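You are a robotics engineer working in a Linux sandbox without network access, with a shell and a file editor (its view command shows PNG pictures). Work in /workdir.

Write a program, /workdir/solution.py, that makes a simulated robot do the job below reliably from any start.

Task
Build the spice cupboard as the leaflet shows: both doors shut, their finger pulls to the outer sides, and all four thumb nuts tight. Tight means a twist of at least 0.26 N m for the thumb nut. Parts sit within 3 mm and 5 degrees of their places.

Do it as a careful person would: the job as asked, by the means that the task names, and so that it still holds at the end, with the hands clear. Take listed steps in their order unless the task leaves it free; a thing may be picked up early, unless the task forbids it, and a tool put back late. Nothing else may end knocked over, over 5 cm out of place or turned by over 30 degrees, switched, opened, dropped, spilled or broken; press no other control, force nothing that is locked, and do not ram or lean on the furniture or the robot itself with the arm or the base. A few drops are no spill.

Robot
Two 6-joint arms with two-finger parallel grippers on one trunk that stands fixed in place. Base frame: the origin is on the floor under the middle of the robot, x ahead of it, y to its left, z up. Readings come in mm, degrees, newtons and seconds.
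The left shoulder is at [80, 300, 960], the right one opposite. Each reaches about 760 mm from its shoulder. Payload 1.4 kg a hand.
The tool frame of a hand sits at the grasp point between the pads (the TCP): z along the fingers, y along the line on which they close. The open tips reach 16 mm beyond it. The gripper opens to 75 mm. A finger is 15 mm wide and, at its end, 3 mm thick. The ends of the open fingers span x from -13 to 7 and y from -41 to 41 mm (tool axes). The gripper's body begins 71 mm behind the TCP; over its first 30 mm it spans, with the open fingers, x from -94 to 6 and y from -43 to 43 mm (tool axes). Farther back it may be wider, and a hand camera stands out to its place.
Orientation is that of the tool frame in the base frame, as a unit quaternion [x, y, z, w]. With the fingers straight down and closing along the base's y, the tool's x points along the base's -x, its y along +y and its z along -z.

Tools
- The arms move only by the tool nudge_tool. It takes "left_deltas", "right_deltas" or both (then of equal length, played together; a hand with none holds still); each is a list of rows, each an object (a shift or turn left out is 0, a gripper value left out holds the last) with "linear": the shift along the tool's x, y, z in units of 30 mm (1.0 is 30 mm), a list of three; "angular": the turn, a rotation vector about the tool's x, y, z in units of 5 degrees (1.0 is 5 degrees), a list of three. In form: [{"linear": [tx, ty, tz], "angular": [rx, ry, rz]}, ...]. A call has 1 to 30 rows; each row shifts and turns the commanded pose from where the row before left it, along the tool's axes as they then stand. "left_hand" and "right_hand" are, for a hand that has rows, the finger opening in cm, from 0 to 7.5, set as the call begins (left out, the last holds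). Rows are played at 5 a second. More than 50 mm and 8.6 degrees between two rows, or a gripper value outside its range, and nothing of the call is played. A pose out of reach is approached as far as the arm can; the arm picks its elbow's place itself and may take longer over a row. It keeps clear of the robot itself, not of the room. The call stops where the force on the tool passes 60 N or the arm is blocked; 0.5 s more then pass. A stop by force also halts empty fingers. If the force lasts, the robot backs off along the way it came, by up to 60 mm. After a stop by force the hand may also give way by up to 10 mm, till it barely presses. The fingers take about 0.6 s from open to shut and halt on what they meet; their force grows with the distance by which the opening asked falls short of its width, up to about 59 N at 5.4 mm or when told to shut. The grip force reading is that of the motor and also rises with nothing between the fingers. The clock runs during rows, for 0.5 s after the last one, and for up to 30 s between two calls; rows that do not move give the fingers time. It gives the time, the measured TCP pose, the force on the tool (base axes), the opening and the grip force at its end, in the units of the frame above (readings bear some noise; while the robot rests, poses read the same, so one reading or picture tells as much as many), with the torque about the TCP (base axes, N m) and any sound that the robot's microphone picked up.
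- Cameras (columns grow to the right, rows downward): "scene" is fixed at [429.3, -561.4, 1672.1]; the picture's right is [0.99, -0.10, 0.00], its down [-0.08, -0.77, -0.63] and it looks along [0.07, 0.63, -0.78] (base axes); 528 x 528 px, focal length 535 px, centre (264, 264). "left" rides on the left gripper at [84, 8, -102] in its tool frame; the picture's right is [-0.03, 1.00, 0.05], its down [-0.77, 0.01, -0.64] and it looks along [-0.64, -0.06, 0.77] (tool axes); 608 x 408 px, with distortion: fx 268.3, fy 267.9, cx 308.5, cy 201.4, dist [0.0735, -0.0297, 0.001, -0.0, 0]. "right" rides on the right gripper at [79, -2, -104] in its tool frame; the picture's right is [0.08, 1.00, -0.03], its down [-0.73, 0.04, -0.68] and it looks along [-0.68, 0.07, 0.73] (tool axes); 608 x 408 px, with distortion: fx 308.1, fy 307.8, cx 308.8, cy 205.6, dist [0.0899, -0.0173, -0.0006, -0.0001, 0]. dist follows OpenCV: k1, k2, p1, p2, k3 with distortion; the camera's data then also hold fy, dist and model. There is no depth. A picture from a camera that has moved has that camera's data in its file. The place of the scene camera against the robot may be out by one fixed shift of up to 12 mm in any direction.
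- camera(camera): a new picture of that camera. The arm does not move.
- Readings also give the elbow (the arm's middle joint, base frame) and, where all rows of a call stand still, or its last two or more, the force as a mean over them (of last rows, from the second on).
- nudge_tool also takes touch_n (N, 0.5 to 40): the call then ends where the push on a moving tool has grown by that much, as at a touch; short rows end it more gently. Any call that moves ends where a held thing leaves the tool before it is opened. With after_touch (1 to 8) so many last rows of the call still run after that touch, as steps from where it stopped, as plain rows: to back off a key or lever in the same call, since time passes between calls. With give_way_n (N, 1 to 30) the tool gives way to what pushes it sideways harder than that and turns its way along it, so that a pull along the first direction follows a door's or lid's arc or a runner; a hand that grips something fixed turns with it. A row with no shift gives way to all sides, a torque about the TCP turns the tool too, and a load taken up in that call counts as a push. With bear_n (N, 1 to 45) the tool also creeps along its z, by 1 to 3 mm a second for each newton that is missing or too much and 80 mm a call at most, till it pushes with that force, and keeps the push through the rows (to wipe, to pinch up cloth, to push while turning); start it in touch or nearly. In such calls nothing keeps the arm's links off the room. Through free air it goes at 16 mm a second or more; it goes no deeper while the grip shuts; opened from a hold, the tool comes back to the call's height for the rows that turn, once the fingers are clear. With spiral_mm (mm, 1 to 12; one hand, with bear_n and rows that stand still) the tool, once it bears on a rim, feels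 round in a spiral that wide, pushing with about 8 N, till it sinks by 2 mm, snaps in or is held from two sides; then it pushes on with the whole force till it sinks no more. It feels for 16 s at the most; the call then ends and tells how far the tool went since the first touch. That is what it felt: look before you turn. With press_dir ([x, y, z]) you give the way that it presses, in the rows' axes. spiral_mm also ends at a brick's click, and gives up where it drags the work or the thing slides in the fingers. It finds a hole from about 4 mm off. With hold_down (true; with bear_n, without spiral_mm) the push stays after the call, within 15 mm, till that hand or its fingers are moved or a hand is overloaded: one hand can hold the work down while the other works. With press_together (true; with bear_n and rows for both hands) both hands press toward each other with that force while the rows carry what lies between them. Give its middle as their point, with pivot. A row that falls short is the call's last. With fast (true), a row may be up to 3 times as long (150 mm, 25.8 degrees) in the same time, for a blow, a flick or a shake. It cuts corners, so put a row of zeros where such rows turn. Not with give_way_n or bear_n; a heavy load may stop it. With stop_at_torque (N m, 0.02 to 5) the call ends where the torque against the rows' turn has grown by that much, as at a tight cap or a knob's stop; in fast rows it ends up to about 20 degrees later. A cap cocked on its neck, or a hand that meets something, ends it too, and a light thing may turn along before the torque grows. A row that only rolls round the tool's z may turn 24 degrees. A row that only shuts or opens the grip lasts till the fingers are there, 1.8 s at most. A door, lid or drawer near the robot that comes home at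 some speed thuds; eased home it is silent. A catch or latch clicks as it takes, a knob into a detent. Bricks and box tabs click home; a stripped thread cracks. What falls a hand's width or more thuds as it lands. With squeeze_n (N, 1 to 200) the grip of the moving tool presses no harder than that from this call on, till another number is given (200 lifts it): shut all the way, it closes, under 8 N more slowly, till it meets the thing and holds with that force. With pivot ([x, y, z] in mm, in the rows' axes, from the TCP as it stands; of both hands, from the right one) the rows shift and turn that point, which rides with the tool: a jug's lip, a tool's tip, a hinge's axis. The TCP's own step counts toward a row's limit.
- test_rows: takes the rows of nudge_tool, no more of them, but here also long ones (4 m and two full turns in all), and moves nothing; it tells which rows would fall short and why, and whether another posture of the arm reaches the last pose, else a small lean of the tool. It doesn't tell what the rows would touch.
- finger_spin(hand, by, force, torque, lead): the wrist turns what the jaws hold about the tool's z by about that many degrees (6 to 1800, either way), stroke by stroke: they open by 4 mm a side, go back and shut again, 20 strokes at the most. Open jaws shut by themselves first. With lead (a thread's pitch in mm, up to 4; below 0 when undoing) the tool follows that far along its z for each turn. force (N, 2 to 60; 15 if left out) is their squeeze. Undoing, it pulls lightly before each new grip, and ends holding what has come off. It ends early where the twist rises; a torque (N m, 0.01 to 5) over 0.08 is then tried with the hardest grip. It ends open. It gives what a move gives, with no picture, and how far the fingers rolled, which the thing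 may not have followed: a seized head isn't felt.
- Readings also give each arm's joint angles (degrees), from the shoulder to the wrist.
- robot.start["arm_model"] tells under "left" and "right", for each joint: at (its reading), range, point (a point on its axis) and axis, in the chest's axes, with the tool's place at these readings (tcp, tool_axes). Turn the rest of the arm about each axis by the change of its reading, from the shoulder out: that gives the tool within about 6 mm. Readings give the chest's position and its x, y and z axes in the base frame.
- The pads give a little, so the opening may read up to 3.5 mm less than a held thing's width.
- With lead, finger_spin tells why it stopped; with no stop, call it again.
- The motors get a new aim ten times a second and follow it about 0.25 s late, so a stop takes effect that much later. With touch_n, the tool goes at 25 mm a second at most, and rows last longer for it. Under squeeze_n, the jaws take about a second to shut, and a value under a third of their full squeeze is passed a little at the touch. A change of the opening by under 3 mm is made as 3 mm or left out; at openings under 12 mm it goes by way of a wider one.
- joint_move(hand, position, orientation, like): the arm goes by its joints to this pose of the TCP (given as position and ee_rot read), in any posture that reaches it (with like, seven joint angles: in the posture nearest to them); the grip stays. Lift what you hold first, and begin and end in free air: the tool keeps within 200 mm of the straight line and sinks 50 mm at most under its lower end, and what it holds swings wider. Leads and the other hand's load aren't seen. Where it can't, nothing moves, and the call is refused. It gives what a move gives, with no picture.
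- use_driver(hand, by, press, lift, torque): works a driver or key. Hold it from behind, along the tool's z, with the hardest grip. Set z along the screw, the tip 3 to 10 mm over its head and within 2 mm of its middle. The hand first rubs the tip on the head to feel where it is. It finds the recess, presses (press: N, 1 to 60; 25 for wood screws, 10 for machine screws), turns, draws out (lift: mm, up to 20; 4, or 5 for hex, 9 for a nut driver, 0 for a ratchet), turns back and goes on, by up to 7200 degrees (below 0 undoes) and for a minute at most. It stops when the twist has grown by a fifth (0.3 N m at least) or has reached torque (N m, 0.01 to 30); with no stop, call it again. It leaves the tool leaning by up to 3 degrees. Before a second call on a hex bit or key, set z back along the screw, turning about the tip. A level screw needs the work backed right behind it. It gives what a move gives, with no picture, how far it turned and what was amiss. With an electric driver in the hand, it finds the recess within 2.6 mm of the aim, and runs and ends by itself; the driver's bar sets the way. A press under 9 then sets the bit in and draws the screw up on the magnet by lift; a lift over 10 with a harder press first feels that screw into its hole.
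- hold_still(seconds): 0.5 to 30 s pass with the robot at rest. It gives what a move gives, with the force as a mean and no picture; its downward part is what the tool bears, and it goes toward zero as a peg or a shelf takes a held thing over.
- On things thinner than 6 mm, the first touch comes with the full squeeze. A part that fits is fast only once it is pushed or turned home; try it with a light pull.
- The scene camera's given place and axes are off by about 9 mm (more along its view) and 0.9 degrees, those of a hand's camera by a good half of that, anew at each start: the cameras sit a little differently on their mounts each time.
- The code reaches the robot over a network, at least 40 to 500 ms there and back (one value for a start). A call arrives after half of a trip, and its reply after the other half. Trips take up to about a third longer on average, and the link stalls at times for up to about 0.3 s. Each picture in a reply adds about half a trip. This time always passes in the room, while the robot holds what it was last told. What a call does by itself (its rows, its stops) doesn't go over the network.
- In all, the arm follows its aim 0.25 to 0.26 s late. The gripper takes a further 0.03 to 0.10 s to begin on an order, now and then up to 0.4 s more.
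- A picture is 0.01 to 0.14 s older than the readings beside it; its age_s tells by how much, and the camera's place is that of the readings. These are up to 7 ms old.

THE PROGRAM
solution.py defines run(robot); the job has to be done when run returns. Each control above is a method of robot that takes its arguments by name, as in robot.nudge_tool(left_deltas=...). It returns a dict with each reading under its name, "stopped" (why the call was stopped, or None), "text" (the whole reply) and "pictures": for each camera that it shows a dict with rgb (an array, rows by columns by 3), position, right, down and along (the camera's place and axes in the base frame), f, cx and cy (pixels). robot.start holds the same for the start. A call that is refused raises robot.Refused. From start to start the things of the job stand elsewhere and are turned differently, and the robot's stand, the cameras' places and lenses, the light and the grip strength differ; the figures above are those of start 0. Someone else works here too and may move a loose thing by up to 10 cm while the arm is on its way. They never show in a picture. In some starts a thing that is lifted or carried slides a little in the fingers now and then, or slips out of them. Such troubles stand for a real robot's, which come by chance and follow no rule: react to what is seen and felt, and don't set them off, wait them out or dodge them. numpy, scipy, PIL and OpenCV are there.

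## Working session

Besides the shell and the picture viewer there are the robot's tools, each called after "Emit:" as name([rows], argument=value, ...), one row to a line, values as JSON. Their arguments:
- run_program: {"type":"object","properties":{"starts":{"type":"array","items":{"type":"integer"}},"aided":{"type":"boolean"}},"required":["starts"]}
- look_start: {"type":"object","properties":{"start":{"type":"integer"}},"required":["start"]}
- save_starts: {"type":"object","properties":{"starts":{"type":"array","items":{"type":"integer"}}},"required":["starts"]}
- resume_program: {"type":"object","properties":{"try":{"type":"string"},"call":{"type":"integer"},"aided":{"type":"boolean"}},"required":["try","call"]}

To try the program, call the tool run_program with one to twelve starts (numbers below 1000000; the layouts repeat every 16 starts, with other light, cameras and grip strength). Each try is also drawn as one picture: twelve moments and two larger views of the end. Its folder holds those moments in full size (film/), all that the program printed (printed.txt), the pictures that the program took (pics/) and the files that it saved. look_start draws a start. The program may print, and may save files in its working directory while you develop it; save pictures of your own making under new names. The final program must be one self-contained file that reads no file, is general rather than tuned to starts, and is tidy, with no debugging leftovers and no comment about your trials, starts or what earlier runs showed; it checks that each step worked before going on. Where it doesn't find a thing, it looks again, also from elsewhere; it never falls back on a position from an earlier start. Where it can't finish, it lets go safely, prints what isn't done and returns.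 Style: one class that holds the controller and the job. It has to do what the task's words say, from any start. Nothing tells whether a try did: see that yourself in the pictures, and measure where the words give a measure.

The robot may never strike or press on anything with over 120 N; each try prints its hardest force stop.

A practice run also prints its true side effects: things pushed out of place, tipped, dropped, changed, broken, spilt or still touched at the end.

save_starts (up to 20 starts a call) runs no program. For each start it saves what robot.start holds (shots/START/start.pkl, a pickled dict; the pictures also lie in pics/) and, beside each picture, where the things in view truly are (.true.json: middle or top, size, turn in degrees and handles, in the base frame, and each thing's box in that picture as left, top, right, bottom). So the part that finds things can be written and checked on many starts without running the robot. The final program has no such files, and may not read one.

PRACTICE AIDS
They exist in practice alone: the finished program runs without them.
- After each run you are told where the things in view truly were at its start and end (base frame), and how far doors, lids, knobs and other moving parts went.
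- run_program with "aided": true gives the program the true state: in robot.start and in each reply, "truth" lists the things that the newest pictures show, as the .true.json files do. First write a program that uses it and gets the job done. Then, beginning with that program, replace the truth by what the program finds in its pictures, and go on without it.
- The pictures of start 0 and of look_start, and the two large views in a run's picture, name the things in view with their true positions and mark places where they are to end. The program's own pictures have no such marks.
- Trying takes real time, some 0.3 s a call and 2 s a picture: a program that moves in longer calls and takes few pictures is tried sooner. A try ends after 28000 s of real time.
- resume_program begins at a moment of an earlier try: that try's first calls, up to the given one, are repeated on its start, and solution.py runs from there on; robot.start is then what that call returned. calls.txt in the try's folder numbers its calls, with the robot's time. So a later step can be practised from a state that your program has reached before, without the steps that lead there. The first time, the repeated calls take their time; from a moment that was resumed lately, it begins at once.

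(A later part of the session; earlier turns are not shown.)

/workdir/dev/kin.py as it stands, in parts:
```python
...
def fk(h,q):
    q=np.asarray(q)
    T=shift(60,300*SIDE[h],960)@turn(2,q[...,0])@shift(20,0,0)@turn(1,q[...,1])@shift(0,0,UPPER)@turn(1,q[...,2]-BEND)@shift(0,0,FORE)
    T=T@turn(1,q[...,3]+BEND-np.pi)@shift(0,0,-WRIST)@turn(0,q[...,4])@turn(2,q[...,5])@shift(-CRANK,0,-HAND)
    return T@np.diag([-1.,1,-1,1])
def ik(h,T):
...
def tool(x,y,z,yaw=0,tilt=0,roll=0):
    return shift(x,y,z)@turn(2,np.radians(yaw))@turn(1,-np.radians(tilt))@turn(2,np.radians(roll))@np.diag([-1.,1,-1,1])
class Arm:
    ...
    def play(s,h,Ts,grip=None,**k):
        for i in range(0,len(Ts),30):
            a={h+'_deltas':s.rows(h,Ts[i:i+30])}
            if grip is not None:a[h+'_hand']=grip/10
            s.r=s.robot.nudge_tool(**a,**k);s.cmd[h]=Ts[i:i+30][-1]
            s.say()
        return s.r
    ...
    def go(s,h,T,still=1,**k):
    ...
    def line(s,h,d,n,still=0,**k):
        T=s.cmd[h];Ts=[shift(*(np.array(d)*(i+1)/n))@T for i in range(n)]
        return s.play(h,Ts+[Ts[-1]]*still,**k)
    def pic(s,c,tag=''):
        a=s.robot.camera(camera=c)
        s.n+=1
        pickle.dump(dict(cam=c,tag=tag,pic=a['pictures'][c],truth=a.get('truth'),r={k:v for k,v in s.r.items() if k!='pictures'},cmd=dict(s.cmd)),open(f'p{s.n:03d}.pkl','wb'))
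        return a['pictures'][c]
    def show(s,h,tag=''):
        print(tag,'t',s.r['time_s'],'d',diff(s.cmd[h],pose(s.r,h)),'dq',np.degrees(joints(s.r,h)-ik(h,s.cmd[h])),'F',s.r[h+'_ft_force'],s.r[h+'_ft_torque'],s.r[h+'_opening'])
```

Emit:
run_program(starts=[5,21,14,30], aided=true)

```text
start 5: the program ran to its end; ended at 47 s after 43 calls; force stops 0; side effects: none; picture: runs/004_start5/film.png
truly, at the start (base frame, mm): double track middle [375.0, 255.0, 746.0], turned -71.0 degrees; short plank middle [225.0, 440.0, 777.0], turned -167.0 degrees; short plank middle [235.0, 398.0, 777.0], turned -167.0 degrees; short plank middle [245.0, 357.0, 777.0], turned -167.0 degrees; notched shelf middle [330.0, 126.0, 753.0], turned 115.0 degrees; short plank middle [255.0, 316.0, 777.0], turned -167.0 degrees; long plank middle [340.0, 505.0, 777.0], turned 118.0 degrees; long plank middle [380.0, 526.0, 777.0], turned 118.0 degrees; cabinet top middle [564.0, -101.0, 770.0], turned -70.0 degrees; sliding door middle [205.0, 525.0, 811.0], turned 13.0 degrees; sliding door middle [215.0, 484.0, 811.0], turned 13.0 degrees; corner post middle [414.0, -70.0, 815.0], turned -70.0 degrees; hanging rail middle [583.0, 545.0, 754.0], turned -21.0 degrees; corner post middle [433.0, -126.0, 815.0], turned 109.0 degrees; corner post middle [453.0, -181.0, 815.0], turned 21.0 degrees; corner post middle [472.0, -236.0, 815.0], turned 109.0 degrees
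truly, at the end (base frame, mm): double track middle [375.0, 255.0, 746.0], turned -71.0 degrees; short plank middle [225.0, 440.0, 777.0], turned -167.0 degrees; short plank middle [235.0, 398.0, 777.0], turned -167.0 degrees; short plank middle [245.0, 357.0, 777.0], turned -167.0 degrees; notched shelf middle [330.0, 126.0, 753.0], turned 115.0 degrees; short plank middle [255.0, 316.0, 777.0], turned -167.0 degrees; long plank middle [340.0, 505.0, 777.0], turned 118.0 degrees; long plank middle [380.0, 526.0, 777.0], turned 118.0 degrees; cabinet top middle [564.0, -101.0, 770.0], turned -70.0 degrees; sliding door middle [205.0, 525.0, 811.0], turned 13.0 degrees; sliding door middle [215.0, 484.0, 811.0], turned 13.0 degrees; corner post middle [414.0, -70.0, 815.0], turned -70.0 degrees; hanging rail middle [583.0, 545.0, 754.0], turned -21.0 degrees; corner post middle [433.0, -126.0, 815.0], turned 109.0 degrees; corner post middle [453.0, -181.0, 815.0], turned 21.0 degrees; corner post middle [472.0, -236.0, 815.0], turned 109.0 degrees
0.4  -0.2   0.  ] F [-0.4, -0.3, 0.0] [0.01, 0.0, 0.0] 75.1
step2 1 t 28.4 d [ 0.5   0.   -3.2  -0.15  0.12  0.07] dq [ 0.1   0.19  0.53 -0.63 -0.2   0.  ] F [0.2, 0.8, -0.2] [-0.01, -0.02, -0.01] 75.1
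step2 1 t 29.4 d [-0.2  -0.6  -3.9  -0.22  0.27 -0.08] dq [-0.    0.08  0.57 -0.45 -0.1   0.1 ] F [0.3, 0.9, -1.1] [-0.02, -0.02, 0.01] 75.1
step2 1 t 30.4 d [-0.1  -0.5  -3.2  -0.25  0.23  0.03] dq [-0.    0.07  0.51 -0.38 -0.2   0.1 ] F [0.2, 0.2, -1.6] [0.04, -0.02, -0.02] 75.1
step2 -1 t 31.3 d [-0.1  -0.7  -2.2  -0.25  0.23  0.03] dq [-0.    0.08  0.27 -0.15 -0.1   0.1 ] F [1.2, 0.1, 0.3] [0.0, -0.01, -0.02] 75.1
step2 -1 t 32.3 d [ 0.1  -0.3  -1.1  -0.25  0.23  0.03] dq [ 0.1   0.09  0.03 -0.03 -0.2   0.1 ] F [2.7, -0.4, 0.7] [0.0, 0.01, -0.01] 75.1
step2 -1 t 33.3 d [-0.3  -0.1   0.   -0.25  0.23  0.03] dq [ 0.1   0.   -0.11  0.2  -0.2   0.1 ] F [0.1, 0.2, -0.3] [0.0, -0.03, -0.01] 75.1
step2 -1 t 34.3 d [-0.    0.   -0.1  -0.25  0.12  0.03] dq [ 0.1   0.01 -0.04  0.03 -0.2   0.1 ] F [1.0, 0.0, 1.1] [-0.02, 0.02, 0.02] 75.1
step2 -1 t 35.3 d [ 0.3  -0.3   0.2  -0.25  0.01  0.03] dq [-0.    0.02 -0.08  0.06 -0.2   0.1 ] F [-0.3, 0.3, -0.1] [0.04, 0.04, -0.03] 75.1
go t 37.3 d [-1.5  -0.5   1.5  -0.12  0.36 -0.23] dq [ 0.1  -0.26 -0.18  0.74 -0.3   0.  ] F [-2.7, 0.2, -0.8] [-0.04, -0.02, 0.0] 75.1
still t 38.5 d [-1.5  -0.5   1.6  -0.12  0.36 -0.23] dq [ 0.1  -0.26 -0.18  0.74 -0.3   0.  ] F [-2.7, -0.8, 0.4] [-0.02, 0.0, 0.01] 75.1
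still t 39.6 d [-1.5  -0.5   1.6  -0.12  0.36 -0.23] dq [ 0.1  -0.26 -0.18  0.74 -0.3   0.  ] F [-2.2, 0.0, -1.1] [0.04, 0.02, -0.03] 75.1
step[0, 0, 10] t 40.8 d [-0.6   0.1  -0.5  -0.12  0.11 -0.23] dq [ 0.1  -0.06  0.11  0.15 -0.3   0.  ] F [-0.8, 0.0, 0.3] [0.03, -0.02, 0.02] 75.1
step[0, 0, -10] t 42.0 d [-0.3  -0.1   5.3  -0.12 -0.3  -0.23] dq [ 0.1  -0.26 -0.58  0.64 -0.3   0.  ] F [0.2, -0.4, 1.1] [0.0, 0.04, -0.02] 75.1
step[0, 10, 0] t 43.2 d [-0.4  -0.6   4.4  -0.25 -0.21 -0.04] dq [ 0.02 -0.28 -0.44  0.52 -0.1   0.24] F [0.5, 0.1, 0.4] [-0.03, -0.01, 0.0] 75.1
step[0, -10, 0] t 44.4 d [ 0.1   2.5   4.6  -0.09 -0.37 -0.07] dq [ 0.3  -0.26 -0.38  0.14 -0.4  -0.1 ] F [0.3, 0.6, 1.0] [0.0, 0.05, -0.04] 75.1
step[10, 0, 0] t 45.6 d [-1.2   2.6   1.5  -0.09 -0.21 -0.07] dq [ 0.4  -0.45  0.45 -0.3  -0.4  -0.1 ] F [-3.6, 0.5, -1.0] [0.05, -0.05, -0.03] 75.1
step[-10, 0, 0] t 46.8 d [ 0.6   1.7  -5.   -0.09  0.62 -0.07] dq [ 0.2   0.54 -0.08  0.24 -0.4  -0.1 ] F [2.1, 0.5, 0.3] [0.01, 0.03, -0.02] 75.1
25.95796012878418

start 21: the program ran to its end; ended at 60 s after 43 calls; force stops 0; side effects: none; picture: runs/004_start21/film.png
truly, at the start (base frame, mm): double track middle [375.0, 255.0, 746.0], turned -71.0 degrees; short plank middle [225.0, 440.0, 777.0], turned -167.0 degrees; short plank middle [235.0, 398.0, 777.0], turned -167.0 degrees; short plank middle [245.0, 357.0, 777.0], turned -167.0 degrees; notched shelf middle [330.0, 126.0, 753.0], turned 115.0 degrees; short plank middle [255.0, 316.0, 777.0], turned -167.0 degrees; long plank middle [340.0, 505.0, 777.0], turned 118.0 degrees; long plank middle [380.0, 526.0, 777.0], turned 118.0 degrees; cabinet top middle [564.0, -101.0, 770.0], turned -70.0 degrees; sliding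 door middle [205.0, 525.0, 811.0], turned 13.0 degrees; sliding door middle [215.0, 484.0, 811.0], turned 13.0 degrees; corner post middle [414.0, -70.0, 815.0], turned -70.0 degrees; hanging rail middle [583.0, 545.0, 754.0], turned -21.0 degrees; corner post middle [433.0, -126.0, 815.0], turned 109.0 degrees; corner post middle [453.0, -181.0, 815.0], turned 21.0 degrees; corner post middle [472.0, -236.0, 815.0], turned 109.0 degrees
truly, at the end (base frame, mm): double track middle [375.0, 255.0, 746.0], turned -71.0 degrees; short plank middle [225.0, 440.0, 777.0], turned -167.0 degrees; short plank middle [235.0, 398.0, 777.0], turned -167.0 degrees; short plank middle [245.0, 357.0, 777.0], turned -167.0 degrees; notched shelf middle [330.0, 126.0, 753.0], turned 115.0 degrees; short plank middle [255.0, 316.0, 777.0], turned -167.0 degrees; long plank middle [340.0, 505.0, 777.0], turned 118.0 degrees; long plank middle [380.0, 526.0, 777.0], turned 118.0 degrees; cabinet top middle [564.0, -101.0, 770.0], turned -70.0 degrees; sliding door middle [205.0, 525.0, 811.0], turned 13.0 degrees; sliding door middle [215.0, 484.0, 811.0], turned 13.0 degrees; corner post middle [414.0, -70.0, 815.0], turned -70.0 degrees; hanging rail middle [583.0, 545.0, 754.0], turned -21.0 degrees; corner post middle [433.0, -126.0, 815.0], turned 109.0 degrees; corner post middle [453.0, -181.0, 815.0], turned 21.0 degrees; corner post middle [472.0, -236.0, 815.0], turned 109.0 degrees
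  -0.1 ] F [0.6, 0.3, 0.0] [0.01, -0.03, -0.02] 75.1
step2 1 t 36.5 d [-0.1   0.8  -1.2  -0.22  0.23 -0.08] dq [ 0.2   0.09  0.03 -0.03 -0.3  -0.1 ] F [-0.2, -0.3, -0.9] [-0.01, 0.0, -0.01] 75.1
step2 1 t 37.7 d [ 0.3   0.7  -0.5  -0.22  0.12 -0.08] dq [ 0.2   0.08 -0.13  0.05 -0.3   0.  ] F [0.4, 1.0, 0.9] [-0.05, 0.01, -0.02] 75.1
step2 1 t 39.0 d [-0.   -0.6  -1.   -0.11  0.23 -0.04] dq [-0.    0.17  0.01  0.02 -0.2   0.1 ] F [-0.3, -0.2, -1.5] [0.02, 0.04, -0.03] 75.1
step2 -1 t 40.3 d [ 0.2  -0.7  -0.1  -0.11  0.12 -0.04] dq [-0.    0.18 -0.23  0.25 -0.1   0.1 ] F [-0.5, 0.0, -0.1] [0.03, 0.02, -0.05] 75.1
step2 -1 t 41.6 d [ 0.8  -0.7   0.9  -0.22  0.01 -0.08] dq [-0.    0.09 -0.27  0.17 -0.1   0.1 ] F [-0.1, 0.2, -0.3] [0.01, 0.04, -0.02] 75.1
step2 -1 t 42.9 d [ 0.5  -0.3   0.8  -0.25  0.01  0.03] dq [-0.    0.1  -0.31  0.2  -0.2   0.1 ] F [1.1, -0.5, 1.3] [-0.01, 0.06, 0.0] 75.1
step2 -1 t 44.2 d [ 0.6  -0.4   0.6  -0.25  0.01  0.03] dq [-0.    0.11 -0.34  0.13 -0.2   0.1 ] F [0.6, -0.1, 0.0] [0.05, 0.01, -0.02] 75.1
step2 -1 t 45.5 d [ 0.8  -0.5   0.9  -0.25  0.01  0.03] dq [-0.    0.12 -0.38  0.26 -0.2   0.1 ] F [-0.2, -0.3, 0.2] [0.0, -0.02, -0.03] 75.1
go t 47.9 d [-2.4  -0.7  -0.8  -0.09  0.36 -0.07] dq [-0.   -0.46  0.72  0.14 -0.2   0.  ] F [-3.8, -0.1, -1.1] [-0.01, 0.02, -0.04] 75.1
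still t 49.4 d [-2.5  -0.2  -1.   -0.09  0.36 -0.07] dq [-0.   -0.46  0.72  0.14 -0.2   0.  ] F [-2.7, 0.6, 0.2] [0.0, 0.02, 0.01] 75.1
still t 50.9 d [-2.5  -0.2  -1.   -0.09  0.36 -0.07] dq [-0.   -0.46  0.72  0.14 -0.2   0.  ] F [-1.8, 0.8, -0.7] [-0.05, 0.02, 0.0] 75.1
step[0, 0, 10] t 52.4 d [-1.   -0.6  -0.2  -0.09 -0.05 -0.07] dq [-0.   -0.26  0.51 -0.35 -0.2   0.  ] F [-0.1, 0.0, -0.8] [0.01, 0.0, 0.01] 75.1
step[0, 0, -10] t 53.9 d [ 0.3  -0.8   4.5  -0.09 -0.21 -0.07] dq [-0.   -0.16 -0.58  0.54 -0.1   0.  ] F [0.2, -1.1, 0.1] [-0.01, 0.04, -0.01] 75.1
step[0, 10, 0] t 55.4 d [-0.7  -1.    1.9  -0.07 -0.05  0.09] dq [-0.18 -0.18 -0.14  0.42  0.3   0.14] F [1.1, -0.3, 0.6] [0.02, 0.02, 0.03] 75.1
step[0, -10, 0] t 56.9 d [-1.    1.9   0.6   0.16  0.11 -0.03] dq [ 0.2  -0.16  0.02  0.24 -0.2  -0.2 ] F [1.1, 0.4, -0.1] [0.01, 0.04, -0.01] 75.1
step[10, 0, 0] t 58.4 d [-0.6   0.3   2.4   0.23 -0.21 -0.12] dq [ 0.1  -0.25  0.05  0.   -0.1  -0.2 ] F [-2.2, -0.1, -0.7] [0.02, -0.05, -0.01] 75.1
step[-10, 0, 0] t 59.9 d [ 1.7   0.9  -5.7   0.16  0.78 -0.03] dq [ 0.1   0.84 -0.68  0.54 -0.1  -0.2 ] F [2.8, 0.6, 0.0] [0.01, 0.05, -0.02] 75.1
31.30193567276001

start 14: the program ran to its end; ended at 47 s after 43 calls; force stops 0; side effects: none; picture: runs/004_start14/film.png
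truly, at the start (base frame, mm): double track middle [445.0, 610.0, 743.0], turned -77.0 degrees; short plank middle [242.0, 521.0, 773.0], turned -153.0 degrees; short plank middle [261.0, 484.0, 773.0], turned 26.0 degrees; short plank middle [279.0, 447.0, 773.0], turned -153.0 degrees; notched shelf middle [315.0, 158.0, 749.0], turned 109.0 degrees; short plank middle [298.0, 411.0, 773.0], turned -153.0 degrees; long plank middle [369.0, 504.0, 773.0], turned 121.0 degrees; long plank middle [406.0, 526.0, 773.0], turned 121.0 degrees; cabinet top middle [679.0, -56.0, 764.0], turned -164.0 degrees; sliding door middle [204.0, 597.0, 806.0], turned 27.0 degrees; sliding door middle [222.0, 560.0, 806.0], turned 27.0 degrees; corner post middle [467.0, -25.0, 810.0], turned 98.0 degrees; hanging rail middle [578.0, 625.0, 750.0], turned 79.0 degrees; corner post middle [475.0, -82.0, 810.0], turned 98.0 degrees; corner post middle [483.0, -138.0, 810.0], turned 98.0 degrees; corner post middle [491.0, -194.0, 810.0], turned 98.0 degrees
truly, at the end (base frame, mm): double track middle [445.0, 610.0, 743.0], turned -77.0 degrees; short plank middle [242.0, 521.0, 773.0], turned -153.0 degrees; short plank middle [261.0, 484.0, 773.0], turned 26.0 degrees; short plank middle [279.0, 447.0, 773.0], turned -153.0 degrees; notched shelf middle [315.0, 158.0, 749.0], turned 109.0 degrees; short plank middle [298.0, 411.0, 773.0], turned -153.0 degrees; long plank middle [369.0, 504.0, 773.0], turned 121.0 degrees; long plank middle [406.0, 526.0, 773.0], turned 121.0 degrees; cabinet top middle [679.0, -56.0, 764.0], turned -164.0 degrees; sliding door middle [204.0, 597.0, 806.0], turned 27.0 degrees; sliding door middle [222.0, 560.0, 806.0], turned 27.0 degrees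; corner post middle [467.0, -25.0, 810.0], turned 98.0 degrees; hanging rail middle [578.0, 625.0, 750.0], turned 79.0 degrees; corner post middle [475.0, -82.0, 810.0], turned 98.0 degrees; corner post middle [483.0, -138.0, 810.0], turned 98.0 degrees; corner post middle [491.0, -194.0, 810.0], turned 98.0 degrees
  -0.2  -0.2 ] F [0.1, -0.8, 0.4] [-0.03, 0.0, 0.01] 74.9
step2 1 t 28.7 d [ 0.6   1.1  -2.3  -0.07  0.12 -0.15] dq [ 0.2   0.19  0.33 -0.43 -0.3  -0.2 ] F [-1.0, -0.5, -0.3] [0.02, -0.04, 0.0] 74.9
step2 1 t 29.7 d [ 0.3   1.2  -2.8  -0.11  0.12 -0.04] dq [ 0.3   0.18  0.37 -0.45 -0.3  -0.2 ] F [-0.1, -0.4, -1.2] [-0.06, -0.05, -0.02] 74.9
step2 1 t 30.7 d [-0.2   1.7  -3.1  -0.11  0.23 -0.04] dq [ 0.3   0.17  0.41 -0.38 -0.3  -0.2 ] F [-2.2, 0.1, -2.5] [0.03, -0.06, 0.01] 74.9
step2 -1 t 31.7 d [-0.2   1.2  -2.1  -0.11  0.23 -0.04] dq [ 0.3   0.08  0.27 -0.15 -0.3  -0.2 ] F [0.6, 0.3, 1.0] [0.03, 0.01, 0.03] 74.9
step2 -1 t 32.7 d [-0.1   1.2  -1.1  -0.11  0.23 -0.04] dq [ 0.3   0.09  0.03  0.07 -0.3  -0.2 ] F [0.7, 0.0, 0.6] [0.01, 0.01, 0.0] 74.9
step2 -1 t 33.7 d [-0.2   1.2  -0.1  -0.11  0.23 -0.04] dq [ 0.3   0.1  -0.21  0.3  -0.3  -0.2 ] F [0.5, 0.3, -0.2] [0.03, 0.02, 0.02] 74.9
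step2 -1 t 34.7 d [-0.2   1.2  -0.6  -0.11  0.23 -0.04] dq [ 0.3   0.21 -0.14  0.23 -0.3  -0.2 ] F [1.3, 0.6, 0.5] [-0.01, 0.01, 0.0] 74.9
step2 -1 t 35.7 d [-0.2   1.2  -0.7  -0.11  0.27 -0.04] dq [ 0.3   0.22 -0.18  0.26 -0.3  -0.2 ] F [0.9, 0.9, 0.7] [-0.01, 0.01, 0.0] 74.9
go t 37.7 d [-2.4   0.3  -2.5  -0.1   0.36  0.35] dq [-0.   -0.36  0.82 -0.16  0.3   0.2 ] F [-1.3, 0.6, -0.4] [-0.01, 0.03, 0.0] 74.9
still t 38.9 d [-2.5   0.3  -2.5  -0.1   0.36  0.35] dq [-0.   -0.36  0.82 -0.16  0.3   0.2 ] F [-1.8, 0.5, 0.1] [-0.01, -0.03, -0.05] 74.9
still t 40.1 d [-2.5   0.3  -2.5  -0.1   0.36  0.35] dq [-0.   -0.36  0.82 -0.16  0.3   0.2 ] F [-1.6, 0.4, -1.9] [0.01, 0.01, -0.01] 74.9
step[0, 0, 10] t 41.3 d [-0.3   0.1  -0.9  -0.1  -0.05  0.35] dq [-0.1  -0.06  0.31 -0.35  0.3   0.2 ] F [-1.6, -0.2, -1.2] [0.01, -0.02, 0.05] 74.9
step[0, 0, -10] t 42.5 d [-0.2   0.8   3.4  -0.13 -0.21  0.19] dq [-0.   -0.16 -0.38  0.34  0.2   0.2 ] F [-0.5, 0.8, 1.5] [0.02, 0.03, -0.01] 74.9
step[0, 10, 0] t 43.6 d [-0.5  -0.1   2.2  -0.2  -0.21  0.28] dq [-0.08 -0.28 -0.04  0.02  0.3   0.34] F [-1.2, 0.2, 0.7] [-0.02, 0.05, 0.03] 74.9
step[0, -10, 0] t 44.9 d [-0.4   2.9   1.8  -0.07 -0.05  0.09] dq [ 0.3  -0.16  0.02  0.04 -0.1   0.  ] F [0.3, -0.2, 0.7] [0.02, -0.01, -0.06] 74.9
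step[10, 0, 0] t 46.0 d [-0.9   2.6   1.1   0.03 -0.3   0.16] dq [ 0.3  -0.35  0.55 -0.4  -0.1   0.  ] F [-2.9, 0.5, -0.3] [-0.03, -0.04, 0.0] 74.9
step[-10, 0, 0] t 47.2 d [ 1.1   1.9  -5.6   0.03  0.68  0.16] dq [ 0.2   0.64 -0.18  0.24  0.    0.  ] F [2.4, -0.9, -0.3] [0.0, 0.0, -0.03] 74.9
25.994756937026978

start 30: the program ran to its end; ended at 57 s after 43 calls; force stops 0; side effects: none; picture: runs/004_start30/film.png
truly, at the start (base frame, mm): double track middle [445.0, 610.0, 743.0], turned -77.0 degrees; short plank middle [242.0, 521.0, 773.0], turned -153.0 degrees; short plank middle [261.0, 484.0, 773.0], turned 26.0 degrees; short plank middle [279.0, 447.0, 773.0], turned -153.0 degrees; notched shelf middle [315.0, 158.0, 749.0], turned 109.0 degrees; short plank middle [298.0, 411.0, 773.0], turned -153.0 degrees; long plank middle [369.0, 504.0, 773.0], turned 121.0 degrees; long plank middle [406.0, 526.0, 773.0], turned 121.0 degrees; cabinet top middle [679.0, -56.0, 764.0], turned -164.0 degrees; sliding door middle [204.0, 597.0, 806.0], turned 27.0 degrees; sliding door middle [222.0, 560.0, 806.0], turned 27.0 degrees; corner post middle [467.0, -25.0, 810.0], turned 98.0 degrees; hanging rail middle [578.0, 625.0, 750.0], turned 79.0 degrees; corner post middle [475.0, -82.0, 810.0], turned 98.0 degrees; corner post middle [483.0, -138.0, 810.0], turned 98.0 degrees; corner post middle [491.0, -194.0, 810.0], turned 98.0 degrees
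truly, at the end (base frame, mm): double track middle [445.0, 610.0, 743.0], turned -77.0 degrees; short plank middle [242.0, 521.0, 773.0], turned -153.0 degrees; short plank middle [261.0, 484.0, 773.0], turned 26.0 degrees; short plank middle [279.0, 447.0, 773.0], turned -153.0 degrees; notched shelf middle [315.0, 158.0, 749.0], turned 109.0 degrees; short plank middle [298.0, 411.0, 773.0], turned -153.0 degrees; long plank middle [369.0, 504.0, 773.0], turned 121.0 degrees; long plank middle [406.0, 526.0, 773.0], turned 121.0 degrees; cabinet top middle [679.0, -56.0, 764.0], turned -164.0 degrees; sliding door middle [204.0, 597.0, 806.0], turned 27.0 degrees; sliding door middle [222.0, 560.0, 806.0], turned 27.0 degrees; corner post middle [467.0, -25.0, 810.0], turned 98.0 degrees; hanging rail middle [578.0, 625.0, 750.0], turned 79.0 degrees; corner post middle [475.0, -82.0, 810.0], turned 98.0 degrees; corner post middle [483.0, -138.0, 810.0], turned 98.0 degrees; corner post middle [491.0, -194.0, 810.0], turned 98.0 degrees
  -0.2 ] F [-0.8, 1.4, -1.1] [0.03, -0.02, -0.05] 75.0
step2 1 t 34.8 d [-0.8   0.5  -3.1  -0.18  0.38 -0.19] dq [ 0.2   0.09  0.43 -0.23 -0.4  -0.2 ] F [0.3, 0.2, -1.0] [0.01, -0.02, -0.02] 75.0
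step2 1 t 36.0 d [-0.5   0.1  -2.2  -0.18  0.27 -0.19] dq [ 0.1   0.08  0.27 -0.15 -0.3  -0.1 ] F [0.2, -0.2, -0.8] [-0.01, -0.02, -0.02] 75.0
step2 1 t 37.3 d [ 0.3   0.   -1.5  -0.18  0.12 -0.19] dq [ 0.1   0.07  0.21 -0.18 -0.3  -0.1 ] F [0.0, 0.5, -0.6] [-0.02, -0.04, 0.03] 75.0
step2 -1 t 38.5 d [ 0.3   0.2  -0.5  -0.18  0.12 -0.19] dq [ 0.2   0.08 -0.03  0.05 -0.3  -0.1 ] F [0.3, -0.1, 0.1] [0.01, -0.03, 0.01] 75.0
step2 -1 t 39.7 d [ 0.1   1.4  -0.4  -0.15  0.23  0.07] dq [ 0.3   0.19 -0.17  0.17 -0.4  -0.1 ] F [-2.7, -0.3, -2.8] [-0.01, -0.04, 0.04] 75.0
step2 -1 t 40.9 d [-0.1  -0.4  -0.5  -0.18  0.23 -0.19] dq [ 0.1   0.1  -0.11  0.2  -0.3  -0.1 ] F [1.9, 0.9, 0.4] [-0.02, 0.02, 0.0] 75.0
step2 -1 t 42.2 d [-0.1  -0.1   0.5  -0.18  0.23 -0.19] dq [ 0.1   0.11 -0.34  0.43 -0.3  -0.1 ] F [0.9, -0.3, 1.1] [0.0, 0.01, -0.01] 75.0
step2 -1 t 43.4 d [-0.5   0.3  -0.5  -0.18  0.27 -0.19] dq [ 0.2   0.12 -0.18  0.36 -0.3  -0.1 ] F [1.3, 0.5, 0.4] [0.04, 0.01, 0.01] 75.0
go t 45.6 d [-2.    0.5  -0.1  -0.07  0.52  0.09] dq [ 0.1  -0.26  0.02  0.74  0.    0.1 ] F [-1.7, -0.5, 0.1] [0.01, 0.06, 0.0] 75.0
still t 47.0 d [-2.1   0.5  -0.1  -0.07  0.52  0.09] dq [ 0.1  -0.26  0.02  0.74  0.    0.1 ] F [-2.0, 0.8, -0.6] [0.01, 0.08, -0.02] 75.0
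still t 48.6 d [-2.1   0.5  -0.1  -0.07  0.52  0.09] dq [ 0.1  -0.26  0.02  0.74  0.    0.1 ] F [-1.8, -0.2, 0.0] [0.01, 0.02, -0.02] 75.0
step[0, 0, 10] t 50.0 d [ 0.1   0.6   0.5  -0.07 -0.05  0.09] dq [ 0.1   0.04 -0.09  0.05  0.    0.1 ] F [-2.6, -0.4, 0.0] [0.02, -0.02, -0.03] 75.0
step[0, 0, -10] t 51.4 d [-0.5   1.1   2.5  -0.04 -0.05  0.25] dq [ 0.1  -0.16 -0.38  0.54  0.    0.1 ] F [-0.5, 1.0, -0.1] [0.01, 0.0, 0.02] 75.0
step[0, 10, 0] t 52.8 d [-0.6  -1.5   2.6  -0.38 -0.05  0.15] dq [-0.18 -0.18 -0.24  0.42  0.2   0.44] F [-0.3, -0.5, 0.6] [-0.02, -0.01, 0.02] 75.0
step[0, -10, 0] t 54.2 d [-1.1   1.    0.2  -0.16  0.11  0.03] dq [ 0.2  -0.16  0.12  0.24 -0.2   0.1 ] F [2.1, -0.2, 0.5] [0.0, -0.01, -0.04] 75.0
step[10, 0, 0] t 55.7 d [-1.    0.5   1.2  -0.19 -0.21 -0.13] dq [ 0.1  -0.35  0.35 -0.2  -0.1   0.1 ] F [-1.5, 1.1, -1.2] [0.01, -0.03, 0.02] 75.0
step[-10, 0, 0] t 57.0 d [ 0.3  -0.2  -5.   -0.16  0.78  0.03] dq [-0.    0.44 -0.18  0.44 -0.1   0.1 ] F [1.2, 0.0, 0.8] [0.03, 0.01, 0.0] 75.0
29.687742471694946
```

```bash
cd /workdir; for s in 5 21 14 30; do head -1 runs/004_start$s/printed.txt; done; sed -n 2,27p runs/004_start5/printed.txt | cut -c1-110
```

```text
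1799096947.3540566
1799096948.0423746
1799096961.6793594
1799096961.276549
go t 2.0 d [-0.6  -0.5  -3.4  -0.15  0.27  0.07] dq [-0.    0.12  0.52 -0.24 -0.1   0.2 ] F [3.1, 0.1, 1.0] [0
still t 3.2 d [-0.5  -0.2  -3.6  -0.19  0.38  0.18] dq [-0.    0.12  0.52 -0.24 -0.1   0.2 ] F [1.1, 0.5, -0.1
still t 4.4 d [-0.5  -0.2  -3.6  -0.19  0.38  0.18] dq [-0.    0.12  0.52 -0.24 -0.1   0.2 ] F [0.8, 0.7, 0.7]
still t 5.5 d [-0.5  -0.2  -3.6  -0.19  0.38  0.18] dq [-0.    0.12  0.52 -0.24 -0.1   0.2 ] F [0.8, -0.2, 0.1
step0 1 t 6.5 d [-1.4  -0.3  -3.7  -0.15  0.38  0.07] dq [-0.   -0.1   0.74 -0.24 -0.1   0.2 ] F [0.6, -1.2, 0
step0 1 t 7.5 d [-2.   -0.8  -2.5  -0.15  0.23  0.07] dq [-0.   -0.31  0.75 -0.24 -0.1   0.2 ] F [-1.2, 0.1, -
step0 1 t 8.5 d [-1.4  -0.6  -0.9  -0.15 -0.13  0.07] dq [-0.   -0.33  0.57 -0.24 -0.1   0.2 ] F [-0.8, -0.1, 
step0 1 t 9.5 d [-1.8  -0.5  -1.2  -0.15  0.01  0.07] dq [-0.   -0.35  0.69 -0.24 -0.1   0.2 ] F [-0.8, -0.9, 
step0 1 t 10.5 d [-1.1  -0.6  -0.   -0.15 -0.24  0.07] dq [-0.   -0.37  0.41 -0.24 -0.1   0.2 ] F [-1.3, 0.5, 
step0 -1 t 11.5 d [-0.1  -0.6  -0.   -0.15 -0.24  0.07] dq [-0.   -0.15  0.19 -0.24 -0.1   0.2 ] F [-0.4, 0.6,
step0 -1 t 12.5 d [ 0.9  -0.6   0.1  -0.19 -0.24  0.18] dq [-0.    0.07 -0.03 -0.24 -0.1   0.2 ] F [0.1, 0.1, 
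step0 -1 t 13.5 d [ 1.7  -1.    0.2  -0.15 -0.24  0.07] dq [-0.1   0.19 -0.15 -0.24 -0.1   0.2 ] F [1.0, 0.0, 
step0 -1 t 14.5 d [ 1.7  -0.6   0.3  -0.15 -0.24  0.07] dq [-0.    0.2  -0.16 -0.24 -0.1   0.2 ] F [1.8, -0.4,
step0 -1 t 15.5 d [ 1.5  -0.9   0.5  -0.15 -0.24  0.07] dq [-0.1   0.12 -0.18 -0.24 -0.1   0.2 ] F [0.6, 0.6, 
step1 1 t 16.5 d [ 1.5  -1.6   0.5  -0.15 -0.24  0.07] dq [-0.18  0.12 -0.18 -0.24  0.02  0.34] F [1.0, 0.5, 0
step1 1 t 17.5 d [ 1.6  -1.5   0.3  -0.19 -0.24  0.18] dq [-0.16  0.12 -0.17 -0.24  0.13  0.38] F [1.9, 0.5, 0
step1 1 t 18.5 d [ 1.4  -0.7   0.3  -0.12 -0.24  0.32] dq [-0.14  0.22 -0.17 -0.24  0.15  0.32] F [1.3, -0.2, 
step1 1 t 19.5 d [ 1.4  -0.3   0.4  -0.12 -0.24  0.32] dq [-0.02  0.21 -0.17 -0.25  0.06  0.35] F [0.7, 0.1, -
step1 1 t 20.5 d [ 1.5   0.2   0.3  -0.16 -0.24  0.43] dq [-0.    0.21 -0.17 -0.25  0.08  0.39] F [0.9, -0.6, 
step1 -1 t 21.5 d [ 1.4   0.3   0.6  -0.12 -0.24  0.32] dq [ 0.08  0.21 -0.17 -0.25  0.06  0.25] F [1.4, -0.4,
step1 -1 t 22.4 d [ 1.5   0.8   0.3  -0.19 -0.24  0.18] dq [ 0.16  0.12 -0.17 -0.24 -0.05  0.12] F [1.3, 0.5, 
step1 -1 t 23.4 d [ 1.7   1.    0.4  -0.19 -0.24  0.18] dq [ 0.24  0.12 -0.17 -0.24 -0.17  0.08] F [1.1, 0.9, 
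step1 -1 t 24.4 d [ 1.5   0.6   0.4  -0.15 -0.24  0.07] dq [ 0.22  0.12 -0.18 -0.24 -0.18  0.04] F [1.8, 0.2, 
step1 -1 t 25.4 d [ 1.5   0.9   0.4  -0.15 -0.24  0.07] dq [ 0.2   0.12 -0.18 -0.24 -0.3  -0.1 ] F [1.4, 1.1, 
step2 1 t 26.4 d [ 0.9   0.5  -1.   -0.15  0.01  0.07] dq [ 0.2   0.11  0.06 -0.27 -0.3   0.  ] F [0.8, 0.3, 1
step2 1 t 27.4 d [ 0.5   0.   -2.2  -0.15  0.12  0.07] dq [ 0.1   0.2   0.29 -0.4  -0.2   0.  ] F [-0.4, -0.3,
```

```bash
cd /workdir; cat > solution.py <<'E'
import sys;sys.path.insert(0,'/workdir/dev')
from kin import *
def run(robot):
    sys.stdout=open('log.txt','w',buffering=1)
    a=Arm(robot)
    def shot(h,*p):
        a.go(h,tool(*p));a.pic(h);print(a.n,h,p)
    h='left'
    a.go(h,tool(420,200,1020,0,35))
    shot(h,560,130,1000,-15,35)
    shot(h,660,110,980,-12,50)
    shot(h,680,60,980,-12,62)
    shot(h,600,140,960,-15,35)
    a.go(h,tool(480,250,1000,0,30))
    shot(h,480,130,950,-10,5)
    shot(h,620,260,860,0,35)
    shot(h,610,260,790,0,33)
    a.go(h,tool(610,300,900,0,35))
    shot(h,620,460,800,20,35)
    a.go(h,tool(560,400,980,0,35))
    shot(h,480,360,940,0,10)
    shot(h,400,320,880,60,15)
    a.go(h,tool(400,330,980,0,15))
    shot(h,380,440,930,0,10)
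    a.go(h,tool(250,600,1020,50,30))
    h='right'
    a.go(h,tool(400,-200,1000,0,20))
    shot(h,480,-210,915,0,8)
    shot(h,400,-260,930,0,0)
    shot(h,380,-260,800,0,0)
    shot(h,390,-260,880,0,40)
    a.go(h,tool(400,-260,1000,0,30))
    a.go(h,tool(600,-320,1000,0,35))
    shot(h,640,-320,900,0,35)
    a.go(h,tool(560,-200,1000,0,35))
    shot(h,540,-130,950,10,25)
    a.go(h,tool(250,-600,1020,-50,30))
    a.pic('scene')
    for g in [50,25,10,0]:
        a.line(h,[0,0,0],3,grip=g);a.pic(h);a.show(h,'grip')
    rng=np.random.default_rng(0)
    for mode in range(4):
        for i in range(6):
            T=tool(*(np.array([400,-650,1050])+rng.uniform(-15,15,3)),-45,55)
            a.go(h,T,still=0)
            q=ik(h,T)
            amp=[[0],[1,-.8,.6,-.4,.2,0],list(np.linspace(1.2,0,14)*(-1)**np.arange(14)),list(np.repeat(np.linspace(.8,0,8)*(-1)**np.arange(8),2))][mode]
            a.play(h,[fk(h,q+np.radians(k*np.array([.5,1,-1.3,1.3,.7,.7]))) for k in amp]);a.show(h,f'dither{mode}')
E
cat > dev/mont.py <<'E'
import sys,pickle,numpy as np
from PIL import Image,ImageDraw
d=sys.argv[1];ids=[int(x) for x in sys.argv[2].split(',')];sc=float(sys.argv[3]) if len(sys.argv)>3 else 1.5
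nc=2 if len(ids)<=4 else 3
if len(ids)==1:nc=1
W=Image.new('RGB',(608*nc,408*((len(ids)+nc-1)//nc)))
for i,k in enumerate(ids):
    p=pickle.load(open(f'{d}/p{k:03d}.pkl','rb'));im=Image.fromarray(p['pic']['rgb'])
    im=im.rotate(180) if p['cam']!='scene' else im.resize((408,408))
    ImageDraw.Draw(im).text((3,3),f"{k} {p['cam']} {p['tag']}",fill=(255,255,0))
    W.paste(im,((i%nc)*608,(i//nc)*408))
W.resize((int(W.width*sc),int(W.height*sc)),Image.LANCZOS).save(sys.argv[4] if len(sys.argv)>4 else '/workdir/v/a.png')
E
```

```text
(no output)
```

Emit:
run_program(starts=[6], aided=true)

```text
start 6: the program ran to its end; ended at 160 s after 101 calls; force stops 0; side effects: none; picture: runs/005_start6/film.png
truly, at the start (base frame, mm): double track middle [596.0, 362.0, 732.0], turned -85.0 degrees; short plank middle [397.0, 376.0, 764.0], turned -177.0 degrees; short plank middle [400.0, 332.0, 764.0], turned -177.0 degrees; short plank middle [402.0, 288.0, 764.0], turned -177.0 degrees; notched shelf middle [382.0, 71.0, 739.0], turned -99.0 degrees; short plank middle [404.0, 244.0, 764.0], turned -177.0 degrees; long plank middle [497.0, 351.0, 764.0], turned 91.0 degrees; long plank middle [543.0, 352.0, 764.0], turned 91.0 degrees; cabinet top middle [674.0, -325.0, 757.0], turned -83.0 degrees; sliding door middle [392.0, 466.0, 800.0], turned 3.0 degrees; sliding door middle [395.0, 423.0, 800.0], turned 3.0 degrees; corner post middle [470.0, -175.0, 804.0], turned 85.0 degrees; hanging rail middle [653.0, 358.0, 740.0], turned -85.0 degrees; corner post middle [464.0, -235.0, 804.0], turned 85.0 degrees; corner post middle [459.0, -296.0, 804.0], turned 85.0 degrees; corner post middle [453.0, -356.0, 804.0], turned -92.0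 degrees
truly, at the end (base frame, mm): double track middle [596.0, 362.0, 732.0], turned -85.0 degrees; short plank middle [397.0, 376.0, 764.0], turned -177.0 degrees; short plank middle [400.0, 332.0, 764.0], turned -177.0 degrees; short plank middle [402.0, 288.0, 764.0], turned -177.0 degrees; notched shelf middle [382.0, 71.0, 739.0], turned -99.0 degrees; short plank middle [404.0, 244.0, 764.0], turned -177.0 degrees; long plank middle [497.0, 351.0, 764.0], turned 91.0 degrees; long plank middle [543.0, 352.0, 764.0], turned 91.0 degrees; cabinet top middle [674.0, -325.0, 757.0], turned -83.0 degrees; sliding door middle [392.0, 466.0, 800.0], turned 3.0 degrees; sliding door middle [395.0, 423.0, 800.0], turned 3.0 degrees; corner post middle [470.0, -175.0, 804.0], turned 85.0 degrees; hanging rail middle [630.0, 338.0, 740.0], turned -85.0 degrees; corner post middle [464.0, -235.0, 804.0], turned 86.0 degrees; corner post middle [458.0, -296.0, 804.0], turned 85.0 degrees; corner post middle [454.0, -356.0, 804.0], turned -92.0 degrees
```

```bash
cd /workdir; cut -c1-100 runs/005_start6/log.txt; python3 dev/mont.py runs/005_start6 1,2,3,4 1.6 v/a.png;python3 dev/mont.py runs/005_start6 5,6,7,8 1.6 v/b.png; python3 dev/mont.py runs/005_start6 9,10,11,12 1.6 v/c.png; python3 dev/mont.py runs/005_start6 13,14,16,17 1.6 v/d.png
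```

```text
1 left (560, 130, 1000, -15, 35)
2 left (660, 110, 980, -12, 50)
3 left (680, 60, 980, -12, 62)
4 left (600, 140, 960, -15, 35)
unreachable [-21.31  55.49  28.9   90.71   0.98  11.27]
5 left (480, 130, 950, -10, 5)
6 left (620, 260, 860, 0, 35)
7 left (610, 260, 790, 0, 33)
8 left (620, 460, 800, 20, 35)
9 left (480, 360, 940, 0, 10)
10 left (400, 320, 880, 60, 15)
11 left (380, 440, 930, 0, 10)
12 right (480, -210, 915, 0, 8)
13 right (400, -260, 930, 0, 0)
14 right (380, -260, 800, 0, 0)
15 right (390, -260, 880, 0, 40)
16 right (640, -320, 900, 0, 35)
17 right (540, -130, 950, 10, 25)
grip t 64.6 d [-0.6   1.3  -1.2   0.19  0.25 -0.07] dq [ 0.06 -0.15  0.27  0.08 -0.07 -0.1 ] F [0.3,
grip t 66.6 d [-0.6   1.1  -0.8   0.2   0.21 -0.22] dq [ 0.06 -0.05  0.17  0.18 -0.07 -0.1 ] F [-0.2
grip t 68.7 d [-0.5   1.1  -0.8   0.2   0.21 -0.22] dq [ 0.06 -0.05  0.17  0.18 -0.07 -0.1 ] F [-0.7
grip t 70.9 d [-0.4   1.2  -0.8   0.2   0.21 -0.22] dq [ 0.06 -0.05  0.17  0.18 -0.07 -0.1 ] F [-0.2
dither0 t 74.0 d [-2.61  2.01  0.87  0.09  0.23  0.2 ] dq [-0.15 -0.58  0.35  0.43  0.2   0.33] F [-
dither0 t 76.0 d [ 0.6   0.5  -1.18 -0.02  0.1   0.03] dq [ 0.1  -0.02  0.28 -0.27 -0.09  0.03] F [0
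dither0 t 78.0 d [-2.5   3.22 -1.01  0.25  0.22  0.43] dq [-0.11 -0.64  0.8   0.15  0.31  0.21] F [0
dither0 t 80.0 d [-0.95  0.72  3.52 -0.15 -0.06  0.41] dq [-0.14 -0.44 -0.18  0.31  0.4   0.27] F [-
dither0 t 82.0 d [ 0.78  2.19  1.91 -0.17 -0.28  0.02] dq [ 0.26 -0.39  0.25 -0.07 -0.12 -0.18] F [-
dither0 t 84.0 d [ 1.83 -0.4  -0.24  0.21  0.12  0.11] dq [ 0.09  0.37 -0.5   0.32 -0.01 -0.07] F [0
dither1 t 87.1 d [ 0.51  0.42 -1.35  0.23  0.17  0.15] dq [ 0.08  0.16 -0.1   0.12 -0.02  0.06] F [0
dither1 t 90.0 d [-0.43  0.18 -1.42  0.17  0.14 -0.03] dq [-0.01  0.08  0.1   0.11  0.03 -0.03] F [-
dither1 t 93.1 d [-0.76  0.59 -1.92  0.27 -0.02 -0.06] dq [-0.04 -0.07  0.35 -0.09  0.13 -0.11] F [1
dither1 t 96.1 d [-1.93  0.83 -0.31  0.19  0.19  0.01] dq [-0.06 -0.24  0.19  0.25  0.07  0.01] F [2
dither1 t 99.3 d [-0.15  0.23 -0.95  0.08  0.06  0.08] dq [-0.09 -0.03  0.17 -0.14  0.04  0.03] F [-
dither1 t 102.3 d [ 0.56  1.64 -1.41  0.04  0.24  0.05] dq [ 0.28 -0.03  0.25  0.07 -0.23  0.04] F [
dither2 t 107.0 d [-1.08 -0.28 -1.02  0.01  0.15 -0.26] dq [-0.04 -0.03  0.16  0.07 -0.29 -0.02] F [
dither2 t 111.6 d [-1.33  0.75  0.04  0.21  0.12 -0.12] dq [-0.08 -0.14  0.01  0.41  0.02 -0.06] F [
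dither2 t 116.2 d [-1.33  1.16 -0.25  0.13  0.04 -0.01] dq [-0.03 -0.33  0.37  0.05 -0.04 -0.03] F [
dither2 t 120.9 d [-1.01  0.79  0.1   0.21  0.12 -0.12] dq [-0.03 -0.17  0.01  0.26  0.05 -0.08] F [
dither2 t 125.5 d [-1.22  1.32 -1.01  0.17  0.41 -0.08] dq [ 0.1  -0.1   0.12  0.47 -0.15 -0.  ] F [
dither2 t 130.2 d [-0.38 -0.49 -0.86 -0.08  0.07 -0.15] dq [ 0.03 -0.01  0.12 -0.22 -0.1  -0.02] F [
dither3 t 135.2 d [-0.78 -0.51 -0.01 -0.08 -0.04  0.02] dq [-0.1  -0.08  0.08 -0.13  0.09  0.05] F [
dither3 t 140.1 d [ 0.01 -0.72 -1.06  0.23  0.17  0.15] dq [-0.14  0.2  -0.17  0.16  0.22  0.15] F [
dither3 t 145.2 d [-0.34  0.64  0.28  0.04 -0.03  0.1 ] dq [ 0.03 -0.17  0.13  0.01 -0.01 -0.03] F [
dither3 t 150.2 d [-0.41  0.94 -1.86  0.12  0.16  0.06] dq [ 0.04 -0.1   0.38 -0.1  -0.08  0.07] F [
dither3 t 155.1 d [-0.59  0.14 -0.95  0.13  0.04 -0.01] dq [-0.05 -0.06  0.2  -0.04  0.07 -0.07] F [
dither3 t 160.1 d [-0.46  0.23 -0.01  0.17  0.02  0.13] dq [-0.11 -0.02 -0.07  0.27  0.27  0.06] F [
```

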